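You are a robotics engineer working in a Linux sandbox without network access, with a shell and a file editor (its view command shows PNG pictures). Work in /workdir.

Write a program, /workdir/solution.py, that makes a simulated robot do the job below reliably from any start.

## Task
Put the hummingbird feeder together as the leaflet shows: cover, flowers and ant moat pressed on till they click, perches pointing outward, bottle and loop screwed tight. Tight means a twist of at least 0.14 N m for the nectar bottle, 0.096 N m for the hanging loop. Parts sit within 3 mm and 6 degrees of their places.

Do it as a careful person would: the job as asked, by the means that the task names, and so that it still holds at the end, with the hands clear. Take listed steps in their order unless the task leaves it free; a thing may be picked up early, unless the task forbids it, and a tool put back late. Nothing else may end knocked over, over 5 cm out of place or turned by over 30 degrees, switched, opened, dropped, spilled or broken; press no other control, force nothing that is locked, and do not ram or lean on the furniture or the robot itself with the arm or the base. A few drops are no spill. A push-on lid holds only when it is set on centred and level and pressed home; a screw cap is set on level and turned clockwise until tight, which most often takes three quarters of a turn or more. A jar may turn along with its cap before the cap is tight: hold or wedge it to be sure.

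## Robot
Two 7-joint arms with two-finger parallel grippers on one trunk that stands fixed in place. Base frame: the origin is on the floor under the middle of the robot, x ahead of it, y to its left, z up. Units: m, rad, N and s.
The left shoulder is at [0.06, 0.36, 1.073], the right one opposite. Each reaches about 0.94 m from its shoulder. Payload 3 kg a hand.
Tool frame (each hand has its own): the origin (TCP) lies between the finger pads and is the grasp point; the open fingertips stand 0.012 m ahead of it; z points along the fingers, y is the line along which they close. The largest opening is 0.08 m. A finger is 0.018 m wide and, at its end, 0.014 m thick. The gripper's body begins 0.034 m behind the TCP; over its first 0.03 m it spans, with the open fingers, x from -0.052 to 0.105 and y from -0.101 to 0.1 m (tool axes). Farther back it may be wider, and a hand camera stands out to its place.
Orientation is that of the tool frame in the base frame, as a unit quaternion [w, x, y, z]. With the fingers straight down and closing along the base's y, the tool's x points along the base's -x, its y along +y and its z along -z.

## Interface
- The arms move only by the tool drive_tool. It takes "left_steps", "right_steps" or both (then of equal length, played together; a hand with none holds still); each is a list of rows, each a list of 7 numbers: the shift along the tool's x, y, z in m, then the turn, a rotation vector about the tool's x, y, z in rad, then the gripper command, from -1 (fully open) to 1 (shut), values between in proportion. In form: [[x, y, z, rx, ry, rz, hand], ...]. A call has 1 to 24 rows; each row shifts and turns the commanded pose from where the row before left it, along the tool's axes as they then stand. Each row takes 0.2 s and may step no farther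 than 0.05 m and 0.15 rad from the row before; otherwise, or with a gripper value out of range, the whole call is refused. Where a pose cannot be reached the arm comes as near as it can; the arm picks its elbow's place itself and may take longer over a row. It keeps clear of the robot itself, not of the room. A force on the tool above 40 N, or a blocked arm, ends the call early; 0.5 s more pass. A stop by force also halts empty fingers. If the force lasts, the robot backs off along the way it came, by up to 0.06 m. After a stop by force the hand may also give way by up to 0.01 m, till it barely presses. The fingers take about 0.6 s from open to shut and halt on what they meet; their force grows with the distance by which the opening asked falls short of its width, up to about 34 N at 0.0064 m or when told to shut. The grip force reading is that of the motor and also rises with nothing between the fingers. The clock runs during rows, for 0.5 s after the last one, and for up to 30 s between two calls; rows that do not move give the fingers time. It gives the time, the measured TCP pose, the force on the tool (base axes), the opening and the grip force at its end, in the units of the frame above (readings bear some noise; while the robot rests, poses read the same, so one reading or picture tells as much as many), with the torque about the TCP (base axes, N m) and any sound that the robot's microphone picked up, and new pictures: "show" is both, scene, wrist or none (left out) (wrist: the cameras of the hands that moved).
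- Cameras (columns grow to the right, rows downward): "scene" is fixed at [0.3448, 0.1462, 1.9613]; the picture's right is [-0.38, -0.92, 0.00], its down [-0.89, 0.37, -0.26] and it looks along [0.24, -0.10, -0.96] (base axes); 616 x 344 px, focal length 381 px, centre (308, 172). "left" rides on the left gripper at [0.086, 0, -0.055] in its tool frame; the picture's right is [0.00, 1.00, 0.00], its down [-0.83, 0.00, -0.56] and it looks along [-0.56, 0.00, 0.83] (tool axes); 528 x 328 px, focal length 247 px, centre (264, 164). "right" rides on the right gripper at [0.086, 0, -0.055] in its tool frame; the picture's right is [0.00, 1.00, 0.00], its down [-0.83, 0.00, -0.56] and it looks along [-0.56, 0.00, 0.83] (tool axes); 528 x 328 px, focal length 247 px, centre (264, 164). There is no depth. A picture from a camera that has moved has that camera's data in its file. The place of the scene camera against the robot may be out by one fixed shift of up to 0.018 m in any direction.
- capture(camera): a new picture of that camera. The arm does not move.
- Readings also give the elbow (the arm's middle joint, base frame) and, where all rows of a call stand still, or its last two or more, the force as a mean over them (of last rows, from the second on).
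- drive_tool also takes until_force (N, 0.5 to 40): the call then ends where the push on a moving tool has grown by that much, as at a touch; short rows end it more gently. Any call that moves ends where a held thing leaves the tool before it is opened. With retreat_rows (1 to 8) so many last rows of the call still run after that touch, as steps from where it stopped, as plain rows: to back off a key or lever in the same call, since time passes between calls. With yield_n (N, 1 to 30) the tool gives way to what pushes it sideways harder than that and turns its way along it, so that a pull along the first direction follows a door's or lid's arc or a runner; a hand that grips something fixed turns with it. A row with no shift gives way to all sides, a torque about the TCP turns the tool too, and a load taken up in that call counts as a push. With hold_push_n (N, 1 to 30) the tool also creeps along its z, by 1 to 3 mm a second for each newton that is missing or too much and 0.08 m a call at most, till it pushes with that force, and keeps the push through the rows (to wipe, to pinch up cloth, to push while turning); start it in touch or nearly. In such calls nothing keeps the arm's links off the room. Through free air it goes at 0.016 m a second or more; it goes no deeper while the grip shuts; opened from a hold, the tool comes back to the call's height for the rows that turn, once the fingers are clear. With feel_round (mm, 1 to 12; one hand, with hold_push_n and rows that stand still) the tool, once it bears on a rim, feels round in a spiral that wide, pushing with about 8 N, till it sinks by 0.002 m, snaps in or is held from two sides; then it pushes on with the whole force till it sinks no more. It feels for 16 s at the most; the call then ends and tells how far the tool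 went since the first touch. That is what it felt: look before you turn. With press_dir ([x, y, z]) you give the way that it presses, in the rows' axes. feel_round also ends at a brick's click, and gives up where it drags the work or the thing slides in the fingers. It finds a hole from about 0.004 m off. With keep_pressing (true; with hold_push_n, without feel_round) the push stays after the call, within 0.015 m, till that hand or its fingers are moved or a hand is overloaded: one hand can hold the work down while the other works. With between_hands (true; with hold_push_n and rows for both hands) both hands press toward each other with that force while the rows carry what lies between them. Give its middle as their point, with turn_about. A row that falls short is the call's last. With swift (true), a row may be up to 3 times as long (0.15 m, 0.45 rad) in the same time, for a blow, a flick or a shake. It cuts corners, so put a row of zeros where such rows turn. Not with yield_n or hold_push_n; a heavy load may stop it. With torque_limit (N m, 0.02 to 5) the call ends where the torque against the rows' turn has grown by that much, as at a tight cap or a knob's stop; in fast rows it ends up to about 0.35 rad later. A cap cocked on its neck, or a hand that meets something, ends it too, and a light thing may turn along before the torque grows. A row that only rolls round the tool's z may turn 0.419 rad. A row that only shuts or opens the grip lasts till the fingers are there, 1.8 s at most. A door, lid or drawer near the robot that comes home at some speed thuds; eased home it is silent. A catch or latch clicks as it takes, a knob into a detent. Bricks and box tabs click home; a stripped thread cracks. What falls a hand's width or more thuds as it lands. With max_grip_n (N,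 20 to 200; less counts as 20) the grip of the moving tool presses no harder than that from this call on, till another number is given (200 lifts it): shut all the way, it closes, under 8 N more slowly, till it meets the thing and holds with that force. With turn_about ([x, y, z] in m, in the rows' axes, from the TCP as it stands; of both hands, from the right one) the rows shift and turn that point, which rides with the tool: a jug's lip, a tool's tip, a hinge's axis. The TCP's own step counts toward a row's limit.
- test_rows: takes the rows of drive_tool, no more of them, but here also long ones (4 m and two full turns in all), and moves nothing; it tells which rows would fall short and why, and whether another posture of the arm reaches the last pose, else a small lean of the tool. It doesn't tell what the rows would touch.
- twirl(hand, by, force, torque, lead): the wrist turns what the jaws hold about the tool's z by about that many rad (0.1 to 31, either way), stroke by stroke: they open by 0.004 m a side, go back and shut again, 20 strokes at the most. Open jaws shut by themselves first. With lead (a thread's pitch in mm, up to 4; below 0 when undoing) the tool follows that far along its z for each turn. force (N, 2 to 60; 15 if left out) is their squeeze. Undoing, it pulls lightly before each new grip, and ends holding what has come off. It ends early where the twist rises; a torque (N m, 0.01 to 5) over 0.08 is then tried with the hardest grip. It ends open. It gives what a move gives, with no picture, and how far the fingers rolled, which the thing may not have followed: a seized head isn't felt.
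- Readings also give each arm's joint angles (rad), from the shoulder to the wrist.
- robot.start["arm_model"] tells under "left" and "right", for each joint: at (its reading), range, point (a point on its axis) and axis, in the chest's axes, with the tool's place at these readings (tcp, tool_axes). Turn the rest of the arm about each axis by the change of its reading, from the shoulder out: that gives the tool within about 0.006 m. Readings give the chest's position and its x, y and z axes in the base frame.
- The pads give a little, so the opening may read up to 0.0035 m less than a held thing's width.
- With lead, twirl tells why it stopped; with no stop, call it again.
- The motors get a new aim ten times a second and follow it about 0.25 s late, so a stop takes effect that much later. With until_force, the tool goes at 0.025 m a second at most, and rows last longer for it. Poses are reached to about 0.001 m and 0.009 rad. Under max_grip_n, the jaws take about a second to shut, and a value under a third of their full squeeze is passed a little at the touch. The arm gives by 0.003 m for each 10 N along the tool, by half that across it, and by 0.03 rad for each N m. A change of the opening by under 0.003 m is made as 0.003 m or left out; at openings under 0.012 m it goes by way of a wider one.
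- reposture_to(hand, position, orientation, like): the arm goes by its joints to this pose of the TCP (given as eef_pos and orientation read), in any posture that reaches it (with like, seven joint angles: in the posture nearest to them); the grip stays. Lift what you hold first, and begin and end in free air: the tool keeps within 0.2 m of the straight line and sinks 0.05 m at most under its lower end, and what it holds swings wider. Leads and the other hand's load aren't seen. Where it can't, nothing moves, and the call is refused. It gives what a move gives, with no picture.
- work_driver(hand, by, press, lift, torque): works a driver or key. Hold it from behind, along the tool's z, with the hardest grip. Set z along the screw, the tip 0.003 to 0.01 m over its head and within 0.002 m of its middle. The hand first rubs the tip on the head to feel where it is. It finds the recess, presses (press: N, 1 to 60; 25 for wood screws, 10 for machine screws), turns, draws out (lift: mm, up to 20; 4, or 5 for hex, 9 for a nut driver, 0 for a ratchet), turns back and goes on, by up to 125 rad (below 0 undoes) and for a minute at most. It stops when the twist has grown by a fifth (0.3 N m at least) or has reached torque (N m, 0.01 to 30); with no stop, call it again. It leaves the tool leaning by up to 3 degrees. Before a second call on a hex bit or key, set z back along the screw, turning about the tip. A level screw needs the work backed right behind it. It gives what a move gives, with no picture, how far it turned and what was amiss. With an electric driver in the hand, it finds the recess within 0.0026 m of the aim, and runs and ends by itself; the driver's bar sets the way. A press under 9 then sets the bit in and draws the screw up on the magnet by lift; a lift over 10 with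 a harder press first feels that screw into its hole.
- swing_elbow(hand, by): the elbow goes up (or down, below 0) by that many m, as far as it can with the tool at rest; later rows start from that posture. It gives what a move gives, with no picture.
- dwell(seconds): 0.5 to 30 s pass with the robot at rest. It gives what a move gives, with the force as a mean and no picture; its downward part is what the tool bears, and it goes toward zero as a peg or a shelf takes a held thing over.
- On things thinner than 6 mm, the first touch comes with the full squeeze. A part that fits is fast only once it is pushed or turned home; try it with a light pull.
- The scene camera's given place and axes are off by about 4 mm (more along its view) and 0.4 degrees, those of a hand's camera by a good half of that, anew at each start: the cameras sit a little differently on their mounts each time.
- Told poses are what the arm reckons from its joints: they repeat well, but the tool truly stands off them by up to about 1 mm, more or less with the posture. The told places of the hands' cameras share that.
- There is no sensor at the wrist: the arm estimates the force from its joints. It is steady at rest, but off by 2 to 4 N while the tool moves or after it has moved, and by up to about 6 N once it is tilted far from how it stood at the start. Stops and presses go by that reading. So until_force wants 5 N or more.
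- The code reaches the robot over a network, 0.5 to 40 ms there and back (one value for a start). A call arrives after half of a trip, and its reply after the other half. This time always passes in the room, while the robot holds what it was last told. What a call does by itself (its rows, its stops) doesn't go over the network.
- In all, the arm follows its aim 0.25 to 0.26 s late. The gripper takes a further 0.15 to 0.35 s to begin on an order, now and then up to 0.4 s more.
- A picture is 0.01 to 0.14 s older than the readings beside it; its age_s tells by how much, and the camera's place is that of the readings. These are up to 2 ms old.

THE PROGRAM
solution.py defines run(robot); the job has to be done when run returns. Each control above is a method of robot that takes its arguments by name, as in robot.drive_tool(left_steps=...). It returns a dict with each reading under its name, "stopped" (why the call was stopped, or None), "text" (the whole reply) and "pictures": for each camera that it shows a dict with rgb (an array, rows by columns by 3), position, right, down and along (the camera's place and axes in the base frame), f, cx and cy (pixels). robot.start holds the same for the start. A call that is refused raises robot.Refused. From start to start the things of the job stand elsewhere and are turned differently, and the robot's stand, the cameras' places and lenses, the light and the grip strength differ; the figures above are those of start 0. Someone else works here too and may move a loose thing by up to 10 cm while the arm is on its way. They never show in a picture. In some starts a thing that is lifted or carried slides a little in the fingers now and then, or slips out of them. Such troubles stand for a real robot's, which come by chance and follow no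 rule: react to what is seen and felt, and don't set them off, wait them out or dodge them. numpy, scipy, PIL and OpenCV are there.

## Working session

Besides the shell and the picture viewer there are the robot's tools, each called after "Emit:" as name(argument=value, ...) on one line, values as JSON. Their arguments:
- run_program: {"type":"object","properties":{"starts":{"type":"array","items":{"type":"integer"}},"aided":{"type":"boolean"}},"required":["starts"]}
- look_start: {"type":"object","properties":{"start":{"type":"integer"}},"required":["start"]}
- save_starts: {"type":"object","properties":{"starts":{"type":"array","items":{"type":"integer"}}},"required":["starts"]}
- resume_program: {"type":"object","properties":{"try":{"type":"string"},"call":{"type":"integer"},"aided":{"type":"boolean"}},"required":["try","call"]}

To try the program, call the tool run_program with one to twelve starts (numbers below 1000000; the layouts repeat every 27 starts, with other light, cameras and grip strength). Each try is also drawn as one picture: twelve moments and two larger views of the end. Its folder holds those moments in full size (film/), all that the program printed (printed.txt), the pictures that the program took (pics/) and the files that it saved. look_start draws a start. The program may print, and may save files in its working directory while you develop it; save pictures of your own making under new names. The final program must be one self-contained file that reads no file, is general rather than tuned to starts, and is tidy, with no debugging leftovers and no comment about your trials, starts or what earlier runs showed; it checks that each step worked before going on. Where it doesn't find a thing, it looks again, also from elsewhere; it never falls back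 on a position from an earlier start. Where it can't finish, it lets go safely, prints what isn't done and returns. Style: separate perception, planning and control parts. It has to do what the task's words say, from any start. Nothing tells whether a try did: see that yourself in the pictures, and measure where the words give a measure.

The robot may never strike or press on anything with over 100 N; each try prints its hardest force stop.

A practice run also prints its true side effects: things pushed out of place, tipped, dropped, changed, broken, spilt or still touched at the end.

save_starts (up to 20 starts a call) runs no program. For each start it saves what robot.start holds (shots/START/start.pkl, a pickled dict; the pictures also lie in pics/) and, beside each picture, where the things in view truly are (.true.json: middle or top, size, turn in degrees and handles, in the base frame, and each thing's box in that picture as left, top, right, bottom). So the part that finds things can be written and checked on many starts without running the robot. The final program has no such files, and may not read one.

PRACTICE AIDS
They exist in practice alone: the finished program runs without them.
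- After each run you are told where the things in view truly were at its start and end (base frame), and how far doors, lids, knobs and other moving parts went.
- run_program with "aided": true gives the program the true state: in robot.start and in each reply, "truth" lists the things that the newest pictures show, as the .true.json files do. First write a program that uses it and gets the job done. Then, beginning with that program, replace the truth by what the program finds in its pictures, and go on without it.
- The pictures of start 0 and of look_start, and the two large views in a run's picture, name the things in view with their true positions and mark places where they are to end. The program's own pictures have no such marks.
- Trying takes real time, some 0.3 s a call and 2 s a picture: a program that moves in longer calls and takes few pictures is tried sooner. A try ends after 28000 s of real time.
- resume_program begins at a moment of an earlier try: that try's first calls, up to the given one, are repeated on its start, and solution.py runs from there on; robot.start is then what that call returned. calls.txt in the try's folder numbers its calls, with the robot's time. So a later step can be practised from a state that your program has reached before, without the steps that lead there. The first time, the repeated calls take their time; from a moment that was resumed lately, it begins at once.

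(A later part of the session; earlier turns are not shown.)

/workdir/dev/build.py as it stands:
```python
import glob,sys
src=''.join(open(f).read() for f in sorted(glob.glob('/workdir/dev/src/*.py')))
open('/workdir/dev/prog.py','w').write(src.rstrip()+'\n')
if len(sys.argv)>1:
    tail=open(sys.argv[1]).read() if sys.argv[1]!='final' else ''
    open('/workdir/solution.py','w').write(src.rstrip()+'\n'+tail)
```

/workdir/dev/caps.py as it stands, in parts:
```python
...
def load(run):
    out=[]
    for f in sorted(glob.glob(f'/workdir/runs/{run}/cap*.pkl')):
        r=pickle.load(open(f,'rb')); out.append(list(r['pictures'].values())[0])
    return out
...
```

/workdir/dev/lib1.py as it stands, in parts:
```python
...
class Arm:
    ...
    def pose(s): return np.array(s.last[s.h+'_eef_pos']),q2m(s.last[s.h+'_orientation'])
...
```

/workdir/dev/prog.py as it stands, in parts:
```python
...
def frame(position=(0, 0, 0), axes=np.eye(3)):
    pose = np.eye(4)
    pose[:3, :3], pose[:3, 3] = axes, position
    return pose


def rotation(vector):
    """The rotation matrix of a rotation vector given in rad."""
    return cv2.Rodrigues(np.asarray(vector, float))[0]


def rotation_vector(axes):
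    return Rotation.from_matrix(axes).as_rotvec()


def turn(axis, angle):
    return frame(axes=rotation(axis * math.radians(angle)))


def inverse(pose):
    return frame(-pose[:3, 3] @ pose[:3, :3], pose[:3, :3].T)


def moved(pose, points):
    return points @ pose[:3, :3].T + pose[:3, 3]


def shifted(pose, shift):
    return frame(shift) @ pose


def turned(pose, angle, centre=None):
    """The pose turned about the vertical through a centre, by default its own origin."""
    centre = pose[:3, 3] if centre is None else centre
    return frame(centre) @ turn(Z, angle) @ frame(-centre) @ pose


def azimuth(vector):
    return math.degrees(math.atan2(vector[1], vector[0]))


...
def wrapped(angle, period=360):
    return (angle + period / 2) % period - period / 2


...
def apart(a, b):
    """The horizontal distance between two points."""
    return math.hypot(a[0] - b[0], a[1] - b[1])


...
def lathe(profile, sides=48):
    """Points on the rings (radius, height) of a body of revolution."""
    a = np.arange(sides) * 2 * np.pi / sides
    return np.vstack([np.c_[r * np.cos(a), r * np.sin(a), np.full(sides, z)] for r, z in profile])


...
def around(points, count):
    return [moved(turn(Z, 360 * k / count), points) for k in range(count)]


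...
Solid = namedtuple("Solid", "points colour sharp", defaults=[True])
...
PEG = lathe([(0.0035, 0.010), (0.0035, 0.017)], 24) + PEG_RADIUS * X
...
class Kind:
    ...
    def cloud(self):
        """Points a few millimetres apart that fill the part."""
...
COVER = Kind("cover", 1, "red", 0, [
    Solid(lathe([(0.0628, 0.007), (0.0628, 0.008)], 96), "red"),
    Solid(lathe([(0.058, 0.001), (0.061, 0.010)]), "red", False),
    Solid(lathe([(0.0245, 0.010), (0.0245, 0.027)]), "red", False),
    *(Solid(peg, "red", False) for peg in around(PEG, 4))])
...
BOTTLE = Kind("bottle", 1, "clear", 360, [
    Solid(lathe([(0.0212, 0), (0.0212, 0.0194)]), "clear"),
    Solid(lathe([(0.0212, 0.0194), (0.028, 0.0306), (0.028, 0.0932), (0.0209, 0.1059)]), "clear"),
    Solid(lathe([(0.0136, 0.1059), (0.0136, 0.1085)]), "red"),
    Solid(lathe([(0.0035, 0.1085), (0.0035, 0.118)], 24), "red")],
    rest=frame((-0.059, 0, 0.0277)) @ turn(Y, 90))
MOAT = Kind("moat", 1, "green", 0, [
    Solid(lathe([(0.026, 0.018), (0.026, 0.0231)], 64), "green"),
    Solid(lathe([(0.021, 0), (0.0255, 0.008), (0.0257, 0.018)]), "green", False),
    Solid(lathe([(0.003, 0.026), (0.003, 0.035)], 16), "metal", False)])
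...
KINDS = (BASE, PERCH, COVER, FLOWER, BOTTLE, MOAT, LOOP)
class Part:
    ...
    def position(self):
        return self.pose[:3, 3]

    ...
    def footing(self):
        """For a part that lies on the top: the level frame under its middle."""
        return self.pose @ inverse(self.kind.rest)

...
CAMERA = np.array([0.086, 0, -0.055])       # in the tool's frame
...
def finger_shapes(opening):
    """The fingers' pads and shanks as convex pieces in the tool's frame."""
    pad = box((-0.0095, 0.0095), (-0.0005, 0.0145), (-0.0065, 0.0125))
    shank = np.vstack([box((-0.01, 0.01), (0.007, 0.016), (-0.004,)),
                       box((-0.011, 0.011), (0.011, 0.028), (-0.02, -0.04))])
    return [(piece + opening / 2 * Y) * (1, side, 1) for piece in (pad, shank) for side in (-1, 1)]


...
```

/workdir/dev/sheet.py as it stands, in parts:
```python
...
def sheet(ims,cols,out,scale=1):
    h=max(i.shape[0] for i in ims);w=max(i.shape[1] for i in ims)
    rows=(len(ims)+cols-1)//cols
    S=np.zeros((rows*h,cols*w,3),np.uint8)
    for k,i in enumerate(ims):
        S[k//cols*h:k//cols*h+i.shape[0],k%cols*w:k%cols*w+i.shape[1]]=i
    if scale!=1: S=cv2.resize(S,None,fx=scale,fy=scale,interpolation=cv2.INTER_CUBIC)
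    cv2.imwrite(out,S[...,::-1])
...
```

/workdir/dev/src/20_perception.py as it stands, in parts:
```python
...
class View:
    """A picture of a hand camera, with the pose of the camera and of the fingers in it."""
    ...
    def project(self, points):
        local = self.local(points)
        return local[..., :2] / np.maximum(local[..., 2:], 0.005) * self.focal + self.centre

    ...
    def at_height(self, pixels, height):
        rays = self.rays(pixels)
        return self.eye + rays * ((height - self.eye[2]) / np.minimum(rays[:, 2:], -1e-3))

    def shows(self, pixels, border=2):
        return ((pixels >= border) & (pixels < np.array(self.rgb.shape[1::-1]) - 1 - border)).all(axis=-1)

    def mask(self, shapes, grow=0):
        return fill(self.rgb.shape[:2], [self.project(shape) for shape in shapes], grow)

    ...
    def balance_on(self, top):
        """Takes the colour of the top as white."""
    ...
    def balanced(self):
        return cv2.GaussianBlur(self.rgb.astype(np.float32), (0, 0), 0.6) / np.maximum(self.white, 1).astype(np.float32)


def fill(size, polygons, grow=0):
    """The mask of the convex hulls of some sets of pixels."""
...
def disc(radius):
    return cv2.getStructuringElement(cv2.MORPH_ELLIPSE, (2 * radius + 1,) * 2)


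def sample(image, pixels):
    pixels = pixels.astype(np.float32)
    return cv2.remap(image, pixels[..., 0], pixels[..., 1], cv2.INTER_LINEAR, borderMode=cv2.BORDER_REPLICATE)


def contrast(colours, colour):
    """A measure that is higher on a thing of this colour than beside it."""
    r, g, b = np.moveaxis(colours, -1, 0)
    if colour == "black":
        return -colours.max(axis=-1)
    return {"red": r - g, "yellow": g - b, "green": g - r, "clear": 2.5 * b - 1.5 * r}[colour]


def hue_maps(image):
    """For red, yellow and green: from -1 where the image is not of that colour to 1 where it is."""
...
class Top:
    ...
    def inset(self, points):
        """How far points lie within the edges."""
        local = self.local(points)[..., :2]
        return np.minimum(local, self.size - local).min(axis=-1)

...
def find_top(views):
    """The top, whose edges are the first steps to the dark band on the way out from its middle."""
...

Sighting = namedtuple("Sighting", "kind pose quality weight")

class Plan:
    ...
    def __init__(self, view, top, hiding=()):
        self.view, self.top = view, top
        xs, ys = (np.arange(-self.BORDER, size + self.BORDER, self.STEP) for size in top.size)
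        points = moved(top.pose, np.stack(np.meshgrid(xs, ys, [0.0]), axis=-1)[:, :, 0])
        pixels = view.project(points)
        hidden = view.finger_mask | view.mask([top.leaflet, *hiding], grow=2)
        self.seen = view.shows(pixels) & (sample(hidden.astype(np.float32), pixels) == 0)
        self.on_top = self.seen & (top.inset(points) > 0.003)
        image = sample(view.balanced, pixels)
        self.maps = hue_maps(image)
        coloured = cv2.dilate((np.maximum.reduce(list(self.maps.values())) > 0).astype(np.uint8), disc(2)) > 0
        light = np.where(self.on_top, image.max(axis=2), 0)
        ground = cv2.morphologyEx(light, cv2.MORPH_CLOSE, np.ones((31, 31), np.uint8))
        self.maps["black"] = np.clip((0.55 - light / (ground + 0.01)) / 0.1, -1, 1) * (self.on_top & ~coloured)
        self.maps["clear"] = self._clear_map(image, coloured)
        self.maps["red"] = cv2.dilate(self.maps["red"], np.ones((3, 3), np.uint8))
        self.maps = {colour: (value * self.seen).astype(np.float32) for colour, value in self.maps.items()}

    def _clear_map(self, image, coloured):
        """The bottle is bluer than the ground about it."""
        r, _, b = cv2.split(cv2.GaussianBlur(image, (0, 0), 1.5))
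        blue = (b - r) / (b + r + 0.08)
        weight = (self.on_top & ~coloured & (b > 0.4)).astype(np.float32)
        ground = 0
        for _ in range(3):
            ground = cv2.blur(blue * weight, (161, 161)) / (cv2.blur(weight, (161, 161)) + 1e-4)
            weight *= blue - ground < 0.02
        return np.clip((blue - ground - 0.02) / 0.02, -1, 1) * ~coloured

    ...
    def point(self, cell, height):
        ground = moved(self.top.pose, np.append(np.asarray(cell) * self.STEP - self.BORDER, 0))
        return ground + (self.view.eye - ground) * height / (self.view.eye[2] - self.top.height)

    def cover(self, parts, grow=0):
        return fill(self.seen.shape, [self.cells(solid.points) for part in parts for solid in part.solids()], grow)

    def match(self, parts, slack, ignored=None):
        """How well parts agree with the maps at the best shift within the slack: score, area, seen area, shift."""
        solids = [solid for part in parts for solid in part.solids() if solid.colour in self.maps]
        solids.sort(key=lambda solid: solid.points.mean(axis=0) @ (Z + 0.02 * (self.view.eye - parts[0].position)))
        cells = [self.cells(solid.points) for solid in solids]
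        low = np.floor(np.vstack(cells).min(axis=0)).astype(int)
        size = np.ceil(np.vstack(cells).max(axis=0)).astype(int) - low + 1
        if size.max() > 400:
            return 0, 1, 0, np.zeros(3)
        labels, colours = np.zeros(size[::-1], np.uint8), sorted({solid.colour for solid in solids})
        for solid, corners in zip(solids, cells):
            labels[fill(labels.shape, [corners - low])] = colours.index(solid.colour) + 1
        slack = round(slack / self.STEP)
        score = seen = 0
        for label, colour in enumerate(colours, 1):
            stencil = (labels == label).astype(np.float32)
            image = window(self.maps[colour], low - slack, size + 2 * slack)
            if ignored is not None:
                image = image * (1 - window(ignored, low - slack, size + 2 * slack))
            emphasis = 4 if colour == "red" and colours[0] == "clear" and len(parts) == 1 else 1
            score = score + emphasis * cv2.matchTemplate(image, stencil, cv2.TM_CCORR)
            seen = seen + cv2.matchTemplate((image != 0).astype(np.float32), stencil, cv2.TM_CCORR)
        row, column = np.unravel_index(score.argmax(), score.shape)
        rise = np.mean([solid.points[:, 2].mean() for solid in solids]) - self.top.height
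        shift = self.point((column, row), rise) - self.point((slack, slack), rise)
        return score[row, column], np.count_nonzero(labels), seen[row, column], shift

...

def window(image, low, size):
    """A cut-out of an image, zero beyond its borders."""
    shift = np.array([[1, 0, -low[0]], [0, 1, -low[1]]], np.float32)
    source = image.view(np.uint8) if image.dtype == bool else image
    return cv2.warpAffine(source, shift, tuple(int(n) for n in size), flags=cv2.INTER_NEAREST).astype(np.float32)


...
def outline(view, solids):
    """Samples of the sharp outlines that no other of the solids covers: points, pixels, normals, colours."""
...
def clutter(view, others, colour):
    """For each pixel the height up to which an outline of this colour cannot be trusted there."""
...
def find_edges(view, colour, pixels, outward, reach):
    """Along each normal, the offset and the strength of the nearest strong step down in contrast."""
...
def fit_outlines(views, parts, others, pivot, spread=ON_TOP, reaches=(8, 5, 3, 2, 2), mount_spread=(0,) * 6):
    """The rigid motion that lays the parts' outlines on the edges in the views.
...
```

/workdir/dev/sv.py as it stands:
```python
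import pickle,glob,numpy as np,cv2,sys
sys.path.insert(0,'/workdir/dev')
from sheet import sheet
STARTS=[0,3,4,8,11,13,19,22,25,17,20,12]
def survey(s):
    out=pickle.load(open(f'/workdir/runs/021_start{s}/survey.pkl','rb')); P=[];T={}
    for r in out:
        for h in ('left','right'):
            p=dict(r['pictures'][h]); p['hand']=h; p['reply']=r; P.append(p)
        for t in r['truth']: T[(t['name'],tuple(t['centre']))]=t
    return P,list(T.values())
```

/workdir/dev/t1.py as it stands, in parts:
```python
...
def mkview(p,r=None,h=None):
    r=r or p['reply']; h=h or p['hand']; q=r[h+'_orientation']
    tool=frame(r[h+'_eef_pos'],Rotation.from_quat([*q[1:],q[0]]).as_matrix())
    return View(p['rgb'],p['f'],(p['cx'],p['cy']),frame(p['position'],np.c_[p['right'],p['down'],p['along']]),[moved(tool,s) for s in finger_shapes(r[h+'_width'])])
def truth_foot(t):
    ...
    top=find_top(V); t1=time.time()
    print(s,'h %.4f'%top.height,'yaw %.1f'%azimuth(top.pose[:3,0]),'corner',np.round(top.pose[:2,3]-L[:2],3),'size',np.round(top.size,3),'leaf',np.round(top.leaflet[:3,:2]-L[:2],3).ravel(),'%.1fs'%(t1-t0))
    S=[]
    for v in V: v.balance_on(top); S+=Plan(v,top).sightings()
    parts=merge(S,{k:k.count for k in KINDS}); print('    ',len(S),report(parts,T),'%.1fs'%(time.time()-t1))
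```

```bash
cd /workdir/dev && cat > t4.py <<'E'
from t1 import *
import glob
MOUNT=frame(CAMERA,np.c_[[0,1,0],[-0.827,0,-0.562],[-0.562,0,0.827]])
X5={'left':frame(np.array([-0.73,1.33,0.79])/1e3,rotation(np.array([1.87,-1.76,3.87])/1e3)),'right':frame(np.array([1.5,-1.6,1.48])/1e3,rotation(np.array([0.83,-1.72,-1.15])/1e3))}
def caps(run,fix=True,width=0.08):
    out=[]
    for f in sorted(glob.glob(f'/workdir/runs/{run}/cap*.pkl')):
        r=pickle.load(open(f,'rb')); h,p=list(r['pictures'].items())[0]
        cam=frame(p['position'],Rotation.from_matrix(np.c_[p['right'],p['down'],p['along']]).as_matrix()); tool=cam@inverse(MOUNT)
        w=r['state'][h+'_width'] if 'state' in r else width
        v=View(p['rgb'],p['f'],(p['cx'],p['cy']),cam@X5[h] if fix else cam,[moved(tool,s) for s in finger_shapes(w)]); v.hand=h; v.truth=r['truth']; v.tool=tool
        out.append(v)
    return out
def truth_parts(T,z=0.885):
    out=[]
    for t in T:
        a=truth_foot(t)
        if a: out.append(Part(a[0],frame((*a[1][:2],z))@turn(Z,a[2])@a[0].rest))
    return out
def draw(v,parts,half=70,scale=3,centre=None):
    c=v.project(moved(parts[0].pose,parts[0].kind.cloud.mean(0)) if centre is None else centre).round().astype(int); lo=c-half
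    im=cv2.warpAffine(v.rgb,np.array([[scale,0,-lo[0]*scale+(scale-1)/2],[0,scale,-lo[1]*scale+(scale-1)/2]],np.float32),(2*half*scale,)*2,flags=cv2.INTER_CUBIC)
    im=(255*(im/255.)**0.7).astype(np.uint8)
    solids=[s for p in parts for s in p.solids()]
    for col in {s.colour for s in solids if s.sharp}:
        _,px,_=outline(v,[s for s in solids if s.colour==col])
        for q in ((px-lo)*scale+(scale-1)/2).round().astype(int)[::2]:
            if (q>=0).all() and (q<2*half*scale).all(): im[q[1],q[0]]=(0,255,255)
    return im
P0,T0=survey(0); TOP=find_top([mkview(p) for p in P0]); TOP.pose[2,3]=0.885; PARTS=truth_parts(T0)
if __name__=='__main__':
    V=caps('006_start0',False); cover=[p for p in PARTS if p.kind is COVER][0]; others=[p for p in PARTS if p is not cover]
    for v in V: v.balance_on(TOP)
    for name,idx in (('R all',range(11)),('R few',(0,6,7,8,9,10)),('L all',range(11,21)),('L few',(11,17,18,19,20))):
        t=time.time(); c=Part(COVER,shifted(cover.pose,(0.003,-0.002,0.002)))
        f=fit_outlines([V[i] for i in idx],[c],others,c.pose,(0.01,0.01,0.005,0,0,0),(12,8,5,3,2,2),(0.002,)*3+(0.005,)*3)
        print(name,np.round((f.motion@c.pose)[:3,3],4),np.round(f.mount[:3,3]*1e3,2),np.round(rotation_vector(f.mount[:3,:3])*1e3,2),round(f.support,2),f.points,'%.1fs'%(time.time()-t))
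    V=caps('005_start0'); rng=np.random.default_rng(0); ims=[]
    for i,v in enumerate(V):
        v.balance_on(TOP); aim=v.at_height(v.centre[None],0.895)[0]
        p=min(PARTS,key=lambda p:apart(p.footing[:3,3],aim)); others=[q for q in PARTS if q is not p]
        foot=turned(shifted(p.footing,np.r_[rng.normal(0,0.0015,2),0]),rng.normal(0,4)); q=Part(p.kind,foot@p.kind.rest); t=time.time()
        f=fit_outlines([v],[q],others,foot); q.pose=f.motion@q.pose
        print(i,p.kind.name,np.round((q.footing-p.footing)[:2,3]*1e3,1),round(wrapped(azimuth(q.footing[:3,0])-azimuth(p.footing[:3,0])),1),round(f.support,2),f.points,'%.2fs'%(time.time()-t))
        if i in (0,2,7,9,12,14,18,20,29,31,36,38): ims.append(cv2.resize(draw(v,[q],*((140,1) if p.kind.radius>0.04 else (47,3))),(282,282)))
    sheet(ims,4,'/workdir/dev/a.png',1)
E
python t4.py
```

```text
R all [ 0.6347 -0.0309  0.8839] [ 1.   -1.64  2.46] [ 2.28 -0.16 -0.12] 1.0 2704 0.2s
R few [ 0.6347 -0.0309  0.8838] [ 0.7  -1.93  2.59] [ 1.14  1.3  -2.49] 1.0 1676 0.1s
L all [ 0.6345 -0.0298  0.8848] [-0.71  1.3   0.93] [ 2.05 -1.9   3.44] 1.0 2430 0.2s
L few [ 0.6345 -0.0298  0.8849] [-0.9   1.42  0.84] [ 2.4  -0.97  1.85] 1.0 1401 0.1s
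0 base [-0.3 -0.3] 0.4 0.99 354 0.02s
1 base [-0.1 -0.4] 0.3 0.97 366 0.02s
2 base [-0.6 -0.2] 0.3 0.97 357 0.02s
3 base [-0.7 -0.2] 0.2 0.91 367 0.02s
4 base [-0.4 -0.3] 0.4 0.85 356 0.02s
5 base [-0.5 -0.5] 0.4 0.93 409 0.02s
6 base [-0.1 -0.2] 0.4 0.93 336 0.02s
7 loop [ 0.6 -0.2] 1.1 0.85 257 0.02s
8 loop [ 0.7 -0.3] -0.6 0.85 271 0.02s
9 loop [ 0.3 -0.2] 0.9 0.91 278 0.02s
10 loop [ 0.3 -0.1] 0.3 0.69 271 0.02s
11 loop [ 0.3 -0.4] 0.1 0.74 275 0.02s
12 loop [ 0.3 -0.1] 1.2 0.73 278 0.02s
13 loop [ 0.2 -0.1] 0.7 0.76 248 0.02s
14 moat [ 1.5 -0.5] 1.0 0.86 87 0.01s
15 moat [ 3.1 -0.4] 9.0 0.84 74 0.01s
16 moat [1.2 0.7] 2.8 0.97 86 0.01s
17 moat [ 0.9 -0.6] 2.8 0.9 86 0.01s
18 bottle [ 0.3 -0.6] 0.0 0.78 363 0.02s
19 bottle [ 0.3 -0.2] 0.7 0.72 360 0.02s
20 bottle [ 0.5 -0.7] -0.0 0.72 342 0.02s
21 bottle [0.4 0.1] -0.7 0.68 350 0.02s
22 cover [-0.4 -0.5] 1.7 1.0 251 0.01s
23 cover [-0.4 -0.8] 2.8 1.0 251 0.01s
24 cover [-0.4 -0.7] 7.1 1.0 251 0.02s
25 cover [-0.2 -1. ] 2.9 1.0 251 0.02s
26 cover [-0.5 -1. ] 0.8 1.0 251 0.01s
27 cover [-0.4 -1. ] -4.2 1.0 300 0.02s
28 cover [-1.9 -0.7] 2.7 0.69 159 0.02s
29 perch [-0.4  0.1] -0.7 0.84 206 0.02s
30 perch [-0.6  0.1] -0.2 0.95 207 0.02s
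31 perch [-0.8  0.3] -0.4 0.9 220 0.02s
32 perch [-0.5  0.5] -0.6 0.88 226 0.02s
33 perch [-0.8  0.2] -0.2 0.92 234 0.01s
34 perch [-0.5 -0. ] -0.3 0.93 227 0.02s
35 perch [-0.7  0.4] -0.7 0.96 195 0.02s
36 flower [0.1 0. ] -0.4 1.0 123 0.01s
37 flower [-0.3  0.2] -0.2 0.98 127 0.01s
38 flower [-0.1 -0. ] 0.4 0.97 126 0.01s
39 flower [-0.4  0.1] 0.7 0.98 125 0.01s
40 flower [-0.6  0.3] 0.4 0.85 125 0.01s
41 flower [-0. -0.] 0.1 1.0 135 0.01s
42 flower [-0.3  0.3] -0.4 0.9 121 0.01s
```

View /workdir/dev/a.png

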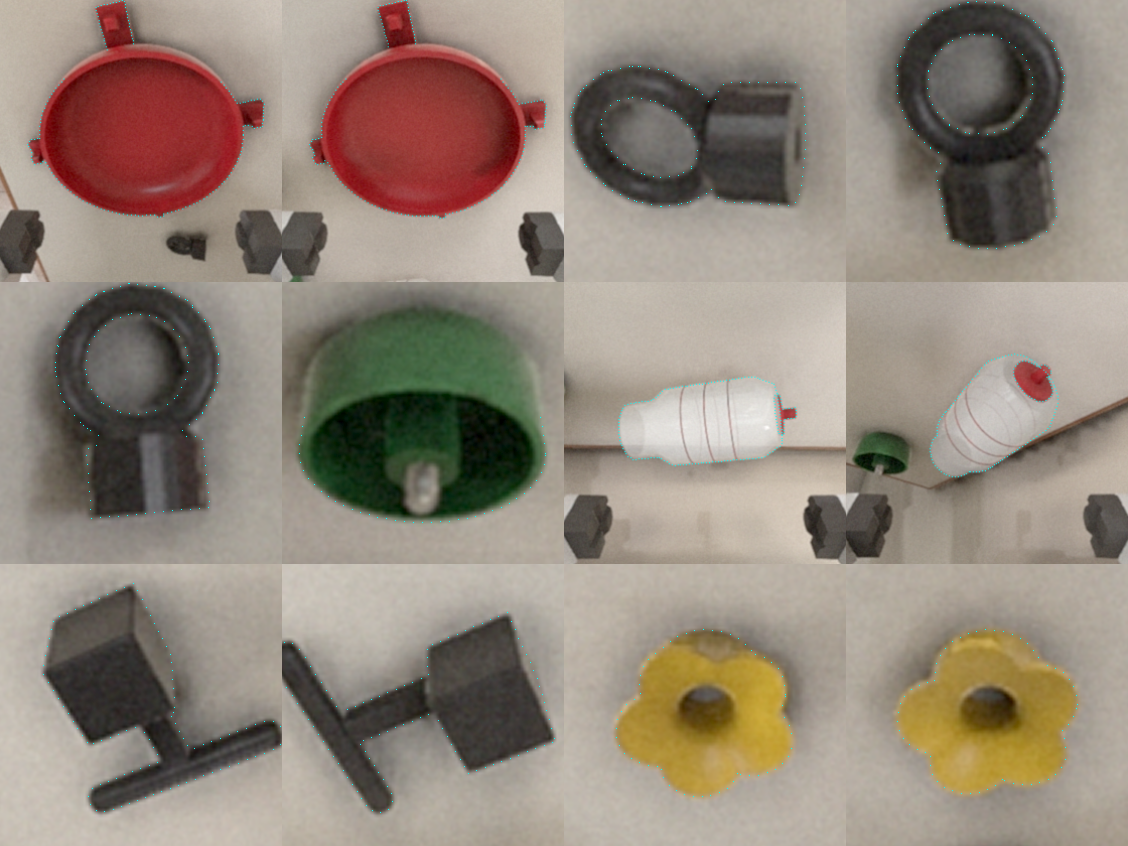

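```bash
cd /workdir && python - <<'E'
f='dev/src/20_perception.py'; s=open(f).read()
s=s.replace('"green": g - r,','"green": 0.5 * g - r,')
s=s.replace('''        self.maps["red"] = cv2.dilate(self.maps["red"], np.ones((3, 3), np.uint8))
''','')
s=s.replace('''        self.maps = hue_maps(image)
        coloured = cv2.dilate((np.maximum.reduce(list(self.maps.values())) > 0).astype(np.uint8), disc(2)) > 0
''','''        self.maps = {colour: cv2.dilate(value, np.ones((3, 3))) for colour, value in hue_maps(image).items()}
        coloured = cv2.dilate(np.maximum.reduce(list(self.maps.values())), disc(1)) > 0
''')
s=s.rstrip()+'''


def find_peg_turn(views, cover, others, turns):
    """Of some turns of the cover, the one that lays its pegs' outlines on the sharpest steps of shading."""
    pegs = np.array(around(PEG, 4))
    scores = np.zeros(len(turns))
    for view in views:
        shade = np.log(view.balanced[..., 0] + 0.05)
        hidden = clutter(view, others, None) > cover.position[2] + 0.012
        hidden |= view.mask([cover.solids()[2].points], grow=2)
        for k, angle in enumerate(turns):
            solids = [Solid(moved(turned(cover.pose, angle), peg), "red") for peg in pegs]
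            _, pixels, outward = outline(view, solids)
            column, row = pixels.round().astype(int).T
            lines = (pixels[:, None] + outward[:, None] * np.array([[-0.9], [0.9]]))[~hidden[row, column]]
            if len(lines):
                steps = np.convolve(np.diff(sample(shade, lines))[:, 0], np.ones(3) / 3, "same")
                scores[k] += np.minimum(np.abs(steps), 0.2).sum() / math.sqrt(len(lines) + 20)
    near = np.abs(turns - turns[scores.argmax()]) < 2.1
    weights = np.maximum(scores - 0.85 * scores.max(), 0) * near
    return float(weights @ turns / max(weights.sum(), 1e-9)), scores.max() / max(np.median(scores), 1e-9)


'''
open(f,'w').write(s)
E
python dev/build.py; cd dev; cat > t5.py <<'E'
from t4 import *
cover=[p for p in PARTS if p.kind is COVER][0]; others=[p for p in PARTS if p is not cover]; ims=[]
V=caps('005_start0')
for i,v in enumerate(V[22:29]+caps('006_start0')[:21]):
    v.balance_on(TOP); f=fit_outlines([v],[cover],others,cover.pose,(0.01,0.01,0,0,0,0)); c=Part(COVER,f.motion@cover.pose); t=time.time()
    a,q=find_peg_turn([v],c,others,np.arange(-45,45,1.0)); print(i,'%.1f %.2f %.2fs'%(a,q,time.time()-t),end=' | ')
    if i in (0,2,5,6): ims.append(draw(v,[c],115,2))
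print()
moat=[p for p in PARTS if p.kind is MOAT][0]; others=[p for p in PARTS if p is not moat]
MOAT.solids[1]=MOAT.solids[1]._replace(sharp=True)
for v in V[14:18]:
    v.balance_on(TOP); f=fit_outlines([v],[moat],others,moat.pose,(0.01,0.01,0,0,0,0)); print(np.round(f.motion[:2,3]*1e3,1),f.support,f.points)
    ims.append(draw(v,[Part(MOAT,f.motion@moat.pose)],58,4)[:460,:460])
sheet(ims,4,'/workdir/dev/a.png',0.8)
E
python t5.py
```

```text
0 1.0 8.30 0.04s | 1 -0.5 8.21 0.04s | 2 -0.4 7.69 0.04s | 3 0.3 11.49 0.04s | 4 -0.4 10.48 0.04s | 5 0.2 8.01 0.04s | 6 0.1 3.56 0.04s | 7 0.3 8.51 0.04s | 8 0.2 5.81 0.04s | 9 0.6 5.79 0.04s | 10 -0.2 10.88 0.04s | 11 -0.0 6.30 0.04s | 12 -0.0 7.37 0.04s | 13 -0.1 9.21 0.04s | 14 -0.5 11.22 0.04s | 15 -0.5 7.34 0.04s | 16 0.5 7.71 0.04s | 17 0.2 8.34 0.04s | 18 0.2 8.17 0.04s | 19 -0.3 5.49 0.04s | 20 0.3 4.69 0.04s | 21 1.0 7.46 0.04s | 22 -0.2 10.10 0.04s | 23 0.0 7.51 0.04s | 24 -0.3 12.38 0.04s | 25 -0.7 7.75 0.04s | 26 -0.1 6.68 0.04s | 27 0.1 8.59 0.04s | 
[ 0.6 -0.7] 0.5975609756097561 164
[-0.6 -0.4] 0.7169811320754716 159
[0.3 0.1] 0.5878787878787879 165
[ 0.1 -0.1] 0.7048192771084337 166
```

View /workdir/dev/a.png

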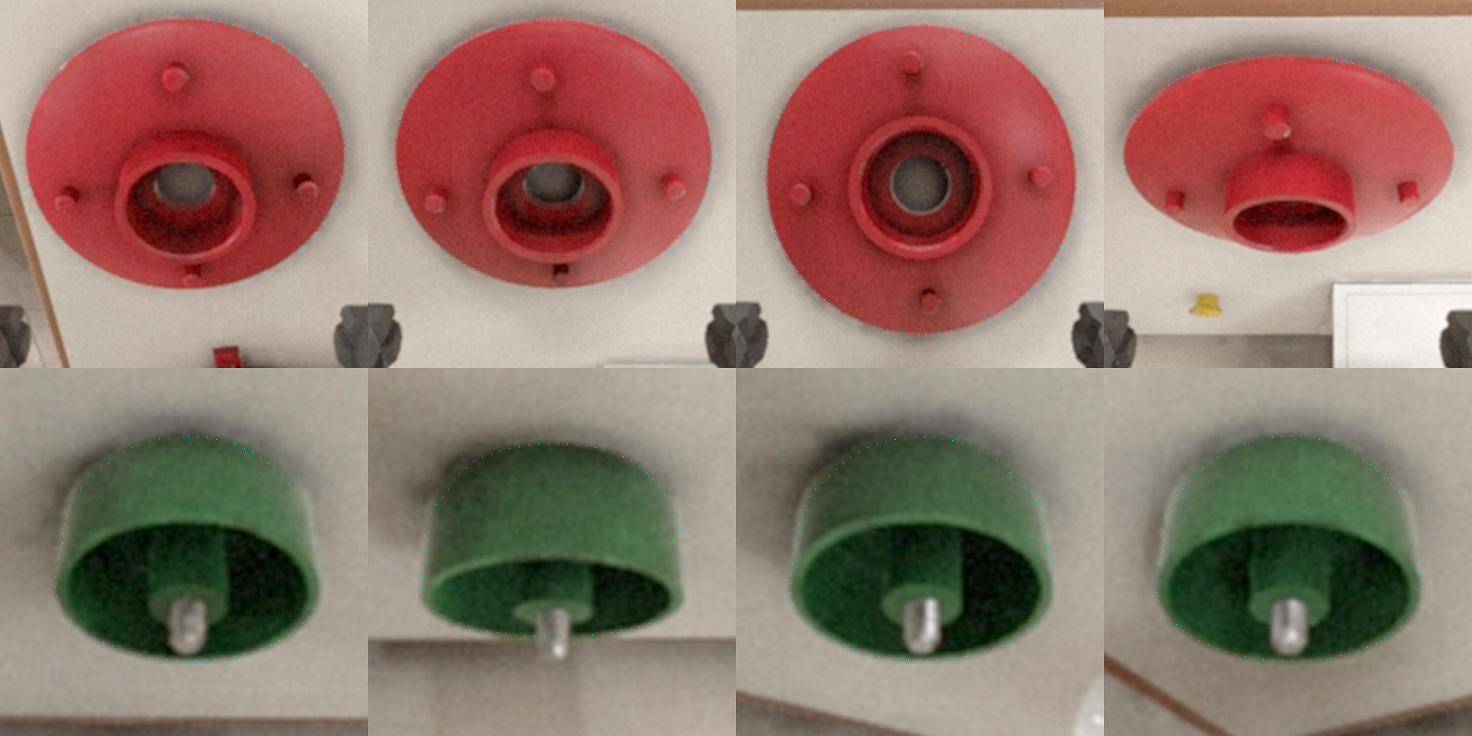

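```bash
cd /workdir/dev && cat > t5.py <<'E'
from t4 import *
from scipy.optimize import minimize
V=caps('005_start0')[14:18]
for v in V: v.balance_on(TOP)
moat=[p for p in PARTS if p.kind is MOAT][0]
def cost(x,show=False):
    r0,r1,z1,r2,zt=x[:5]/1e3; pose=shifted(moat.pose,np.r_[x[5:7]/1e3,0])
    S=[Solid(moved(pose,lathe([(r0,0),((r0+r1)/2+0.0007,z1/2.6),(r1,z1),(r2,zt)],96)),'green')]; c=[]
    for v in V:
        _,px,n=outline(v,S); o,s=find_edges(v,'green',px,n,3); c.append(np.log(1+(o/0.5)**2))
    return np.concatenate(c).mean()
r=minimize(cost,[21,25.5,8,26,23.1,0,0],method='Nelder-Mead',options=dict(initial_simplex=np.r_[[np.zeros(7)],np.diag([1.5,0.7,3,0.5,0.5,0.5,0.5])]+[21,25.5,8,26,23.1,0,0],maxfev=900))
print(r.x.round(2),r.fun,cost(np.array([21,25.5,8,26,23.1,0,0])))
E
python t5.py; cd ..; python - <<'E'
f='dev/src/20_perception.py'; s=open(f).read()
a=s.index('    def match(self, parts, slack, ignored=None):'); b=s.index('def window(image, low, size):')
s=s[:a]+'''    def match(self, parts, slack):
        """How well parts agree with the maps at their best shift within the slack."""
        solids = [solid for part in parts for solid in part.solids() if solid.colour in self.maps]
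        solids.sort(key=lambda solid: solid.points.mean(axis=0) @ (Z + 0.02 * (self.view.eye - parts[0].position)))
        cells = [self.cells(solid.points) for solid in solids]
        low = np.floor(np.vstack(cells).min(axis=0)).astype(int) - 4
        size = np.ceil(np.vstack(cells).max(axis=0)).astype(int) - low + 5
        if size.max() > 400:
            return Match(0, 1, 0, np.zeros(3))
        labels, colours = np.zeros(size[::-1], np.uint8), sorted({solid.colour for solid in solids})
        for solid, corners in zip(solids, cells):
            labels[fill(labels.shape, [corners - low])] = colours.index(solid.colour) + 1
        surround = cv2.dilate(labels, disc(4)) > cv2.dilate(labels, disc(1)) * 255.0
        slack = round(slack / self.STEP)
        score = seen = 0
        for label, colour in enumerate(colours, 1):
            stencil = (labels == label).astype(np.float32)
            image = window(self.maps[colour], low - slack, size + 2 * slack)
            emphasis = 3 if colour != parts[0].kind.colour and len(parts) == 1 else 1
            score = score + emphasis * cv2.matchTemplate(image, stencil, cv2.TM_CCORR)
            score = score - cv2.matchTemplate(np.maximum(image, 0), surround.astype(np.float32), cv2.TM_CCORR)
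            seen = seen + cv2.matchTemplate((image != 0).astype(np.float32), stencil, cv2.TM_CCORR)
        row, column = np.unravel_index(score.argmax(), score.shape)
        rise = np.mean([solid.points[:, 2].mean() for solid in solids]) - self.top.height
        shift = self.point((column, row), rise) - self.point((slack, slack), rise)
        return Match(float(score[row, column]), np.count_nonzero(labels), float(seen[row, column]), shift)

    def blot_out(self, parts):
        """Takes parts that are accounted for out of the maps."""
        covered = self.cover(parts, grow=2)
        for value in self.maps.values():
            value[covered] = np.minimum(value[covered], -0.3)

    def patches(self, colour):
        """The points of the top under the patches of a colour."""
        mask = (self.maps[colour] > 0).astype(np.uint8)
        if colour == "clear":
            mask = cv2.morphologyEx(cv2.morphologyEx(mask, cv2.MORPH_CLOSE, disc(3)), cv2.MORPH_OPEN, disc(6))
        count, labels, _, centres = cv2.connectedComponentsWithStats(cv2.dilate(mask, disc(2)))
        areas = np.bincount(labels.ravel(), mask.ravel(), count) * self.STEP ** 2
        least, height = {"red": (20e-4, 0.014), "clear": (12e-4, 0.028), "green": (6e-4, 0.012),
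                         "yellow": (1.5e-4, 0.009), "black": (1.2e-4, 0.007)}[colour]
        points = [self.point(centre, height) - height * Z for centre, area in zip(centres[1:], areas[1:]) if area > least]
        return [point for point in points if self.top.inset(point) > -0.01]

    def identify(self, parts, spot, slack, symmetry):
        """The best sighting near a spot of some parts that belong together, in any turn."""
        footing = parts[0].footing
        middle = moved(parts[0].pose, parts[0].kind.cloud.mean(axis=0))
        middle[2] = footing[2, 3]

        def attempt(angle):
            motion = frame(spot) @ turn(Z, angle) @ frame(-middle)
            match = self.match([Part(part.kind, motion @ part.pose) for part in parts], slack)
            return match.score, angle, match, shifted(motion @ parts[0].pose, match.shift)

        step = min(20, symmetry / 9) if len(parts) == 1 else 10
        best = max(map(attempt, np.arange(0, symmetry, step) if step else [0]), key=lambda item: item[0])
        if step:
            best = max(best, *map(attempt, best[1] + step * np.array([-0.5, -0.25, 0.25, 0.5])), key=lambda item: item[0])
        score, _, match, pose = best
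        weight = score / match.area / np.linalg.norm(pose[:3, 3] - self.view.eye) ** 0.5
        return Sighting(parts[0].kind, pose, score, score / max(match.seen, 0.5 * match.area), weight)

    def sightings(self):
        """The parts that the view shows."""
        found = []
        for colour in ("red", "green", "yellow", "black", "clear"):
            for spot in self.patches(colour):
                sighting = max((self.identify([Part(kind, kind.rest)], spot, 0.008 + 0.35 * kind.radius, kind.symmetry)
                                for kind in KINDS if kind.colour == colour), key=lambda item: item.score)
                part = Part(sighting.kind, sighting.pose)
                if sighting.quality > 0.2 and colour == "clear":
                    support = fit_outlines([self.view], [part], [], part.footing, reaches=(5, 3, 2)).support
                    sighting = sighting._replace(weight=sighting.weight * (2 * support) ** 2)
                if sighting.quality > 0.2:
                    found.append(sighting)
                    self.blot_out([part])
        return found


'''+s[b:]
s=s.replace('Sighting = namedtuple("Sighting", "kind pose quality weight")','Match = namedtuple("Match", "score area seen shift")\nSighting = namedtuple("Sighting", "kind pose score quality weight")')
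s=s.replace("return np.clip((blue - ground - 0.02) / 0.02, -1, 1) * ~coloured","return np.where(coloured, -0.3, np.clip((blue - ground - 0.02) / 0.02, -1, 1))")
s=s.replace('''    source = image.view(np.uint8) if image.dtype == bool else image
    return cv2.warpAffine(source, shift, tuple(int(n) for n in size), flags=cv2.INTER_NEAREST).astype(np.float32)''','''    return cv2.warpAffine(image, shift, tuple(int(n) for n in size), flags=cv2.INTER_NEAREST)''')
open(f,'w').write(s)
f='dev/t1.py'; s=open(f).read()
s=s.replace("print(s,'h","if 0: print(s,'h").replace("print('    ',len(S),","print(s,len(S),np.round(sorted([x.weight for x in S if x.kind is BOTTLE])[::-1][:6],1),")
open(f,'w').write(s)
E
python dev/build.py; cd dev; python t1.py
```

```text
[21.63 24.86 11.16 25.76 23.47  0.15 -0.25] 0.5846129682309619 1.0423633309889002
0 67 [2.6 2.4 2.1 0.7 0.7 0.2] bas:2,2 bot:5,-2 cov:3,0 flo:0,1 flo:2,10 flo:3,-9 flo:3,5 loo:6,152 moa:2,0 per:2,-1 per:2,2 per:3,1 per:4,5 4.9s
3 74 [2.7 1.1 0.3 0.3 0.  0. ] bas:5,-1 bot:6,0 cov:6,0 flo:3,-7 flo:4,-2 flo:6,3 flo:8,16 loo:5,-10 moa:6,0 per:1,1 per:2,-1 per:4,-2 per:7,-1 5.1s
4 70 [3.2 1.2 1.2 0.3 0.1 0.1] bas:3,0 bot:3,0 cov:4,0 flo:3,2 flo:4,-2 flo:4,-4 flo:4,5 loo:2,0 moa:3,0 per:3,0 per:3,1 per:4,1 per:5,-2 4.9s
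8 55 [3.6 0.9 0.4 0.1 0.1 0.1] bas:0,1 bot:3,-1 cov:2,0 flo:1,0 flo:2,3 flo:2,3 flo:3,-2 loo:2,2 moa:1,0 per:2,-1 per:3,-3 per:3,1 per:4,1 5.0s
11 72 [2.5 1.9 1.1 0.7 0.1 0.1] bas:2,0 bot:1,-1 cov:3,0 flo:3,-1 flo:3,-4 flo:3,11 flo:5,-5 loo:2,12 moa:1,0 per:2,1 per:2,3 per:3,-2 per:3,2 5.3s
13 74 [3.5 3.4 2.8 0.3 0.1 0. ] bas:3,-1 bot:6,2 cov:1,0 flo:2,-1 flo:3,10 flo:3,2 flo:8,-15 loo:6,5 moa:3,0 per:3,2 per:3,3 per:4,0 per:4,1 4.9s
19 57 [4.  1.8 0.5] bas:3,0 bot:1,1 cov:4,0 flo:2,1 flo:2,4 flo:2,5 flo:3,-8 loo:5,5 moa:1,0 per:2,-1 per:2,1 per:2,2 per:3,0 3.6s
22 61 [3.  2.9 1.8 1.2 0.4] bas:3,-0 bot:3,1 cov:2,0 flo:2,-5 flo:2,-6 flo:2,1 flo:2,2 loo:2,-2 moa:2,0 per:1,2 per:2,-2 per:2,0 per:2,3 4.5s
25 67 [3.  1.6 0.7 0.7 0.5] bas:1,-0 bot:1,-1 cov:1,0 flo:1,-5 flo:1,2 flo:1,4 flo:1,5 loo:2,1 moa:1,0 per:0,0 per:1,-1 per:2,-3 per:3,-3 4.8s
17 66 [3.4 1.8 1.5 1.2] bas:4,1 bot:3,0 cov:4,0 flo:2,0 flo:2,3 flo:3,-3 flo:3,1 loo:9,149 moa:3,0 per:1,1 per:2,2 per:3,4 per:5,-1 4.4s
20 72 [2.  1.3 0.5 0.5 0.1] bas:2,0 bot:8,2 cov:4,0 flo:2,-3 flo:2,1 flo:4,-2 flo:5,-16 loo:3,1 moa:5,0 per:1,-3 per:2,2 per:3,3 per:4,-2 4.4s
12 55 [2.6 2.5 2.3 1.8] bas:7,-1 bot:10,1 cov:2,0 flo:1,-2 flo:1,1 flo:1,5 flo:3,4 loo:3,-3 moa:4,0 per:0,-0 per:1,-1 per:2,3 per:4,1 4.1s
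```

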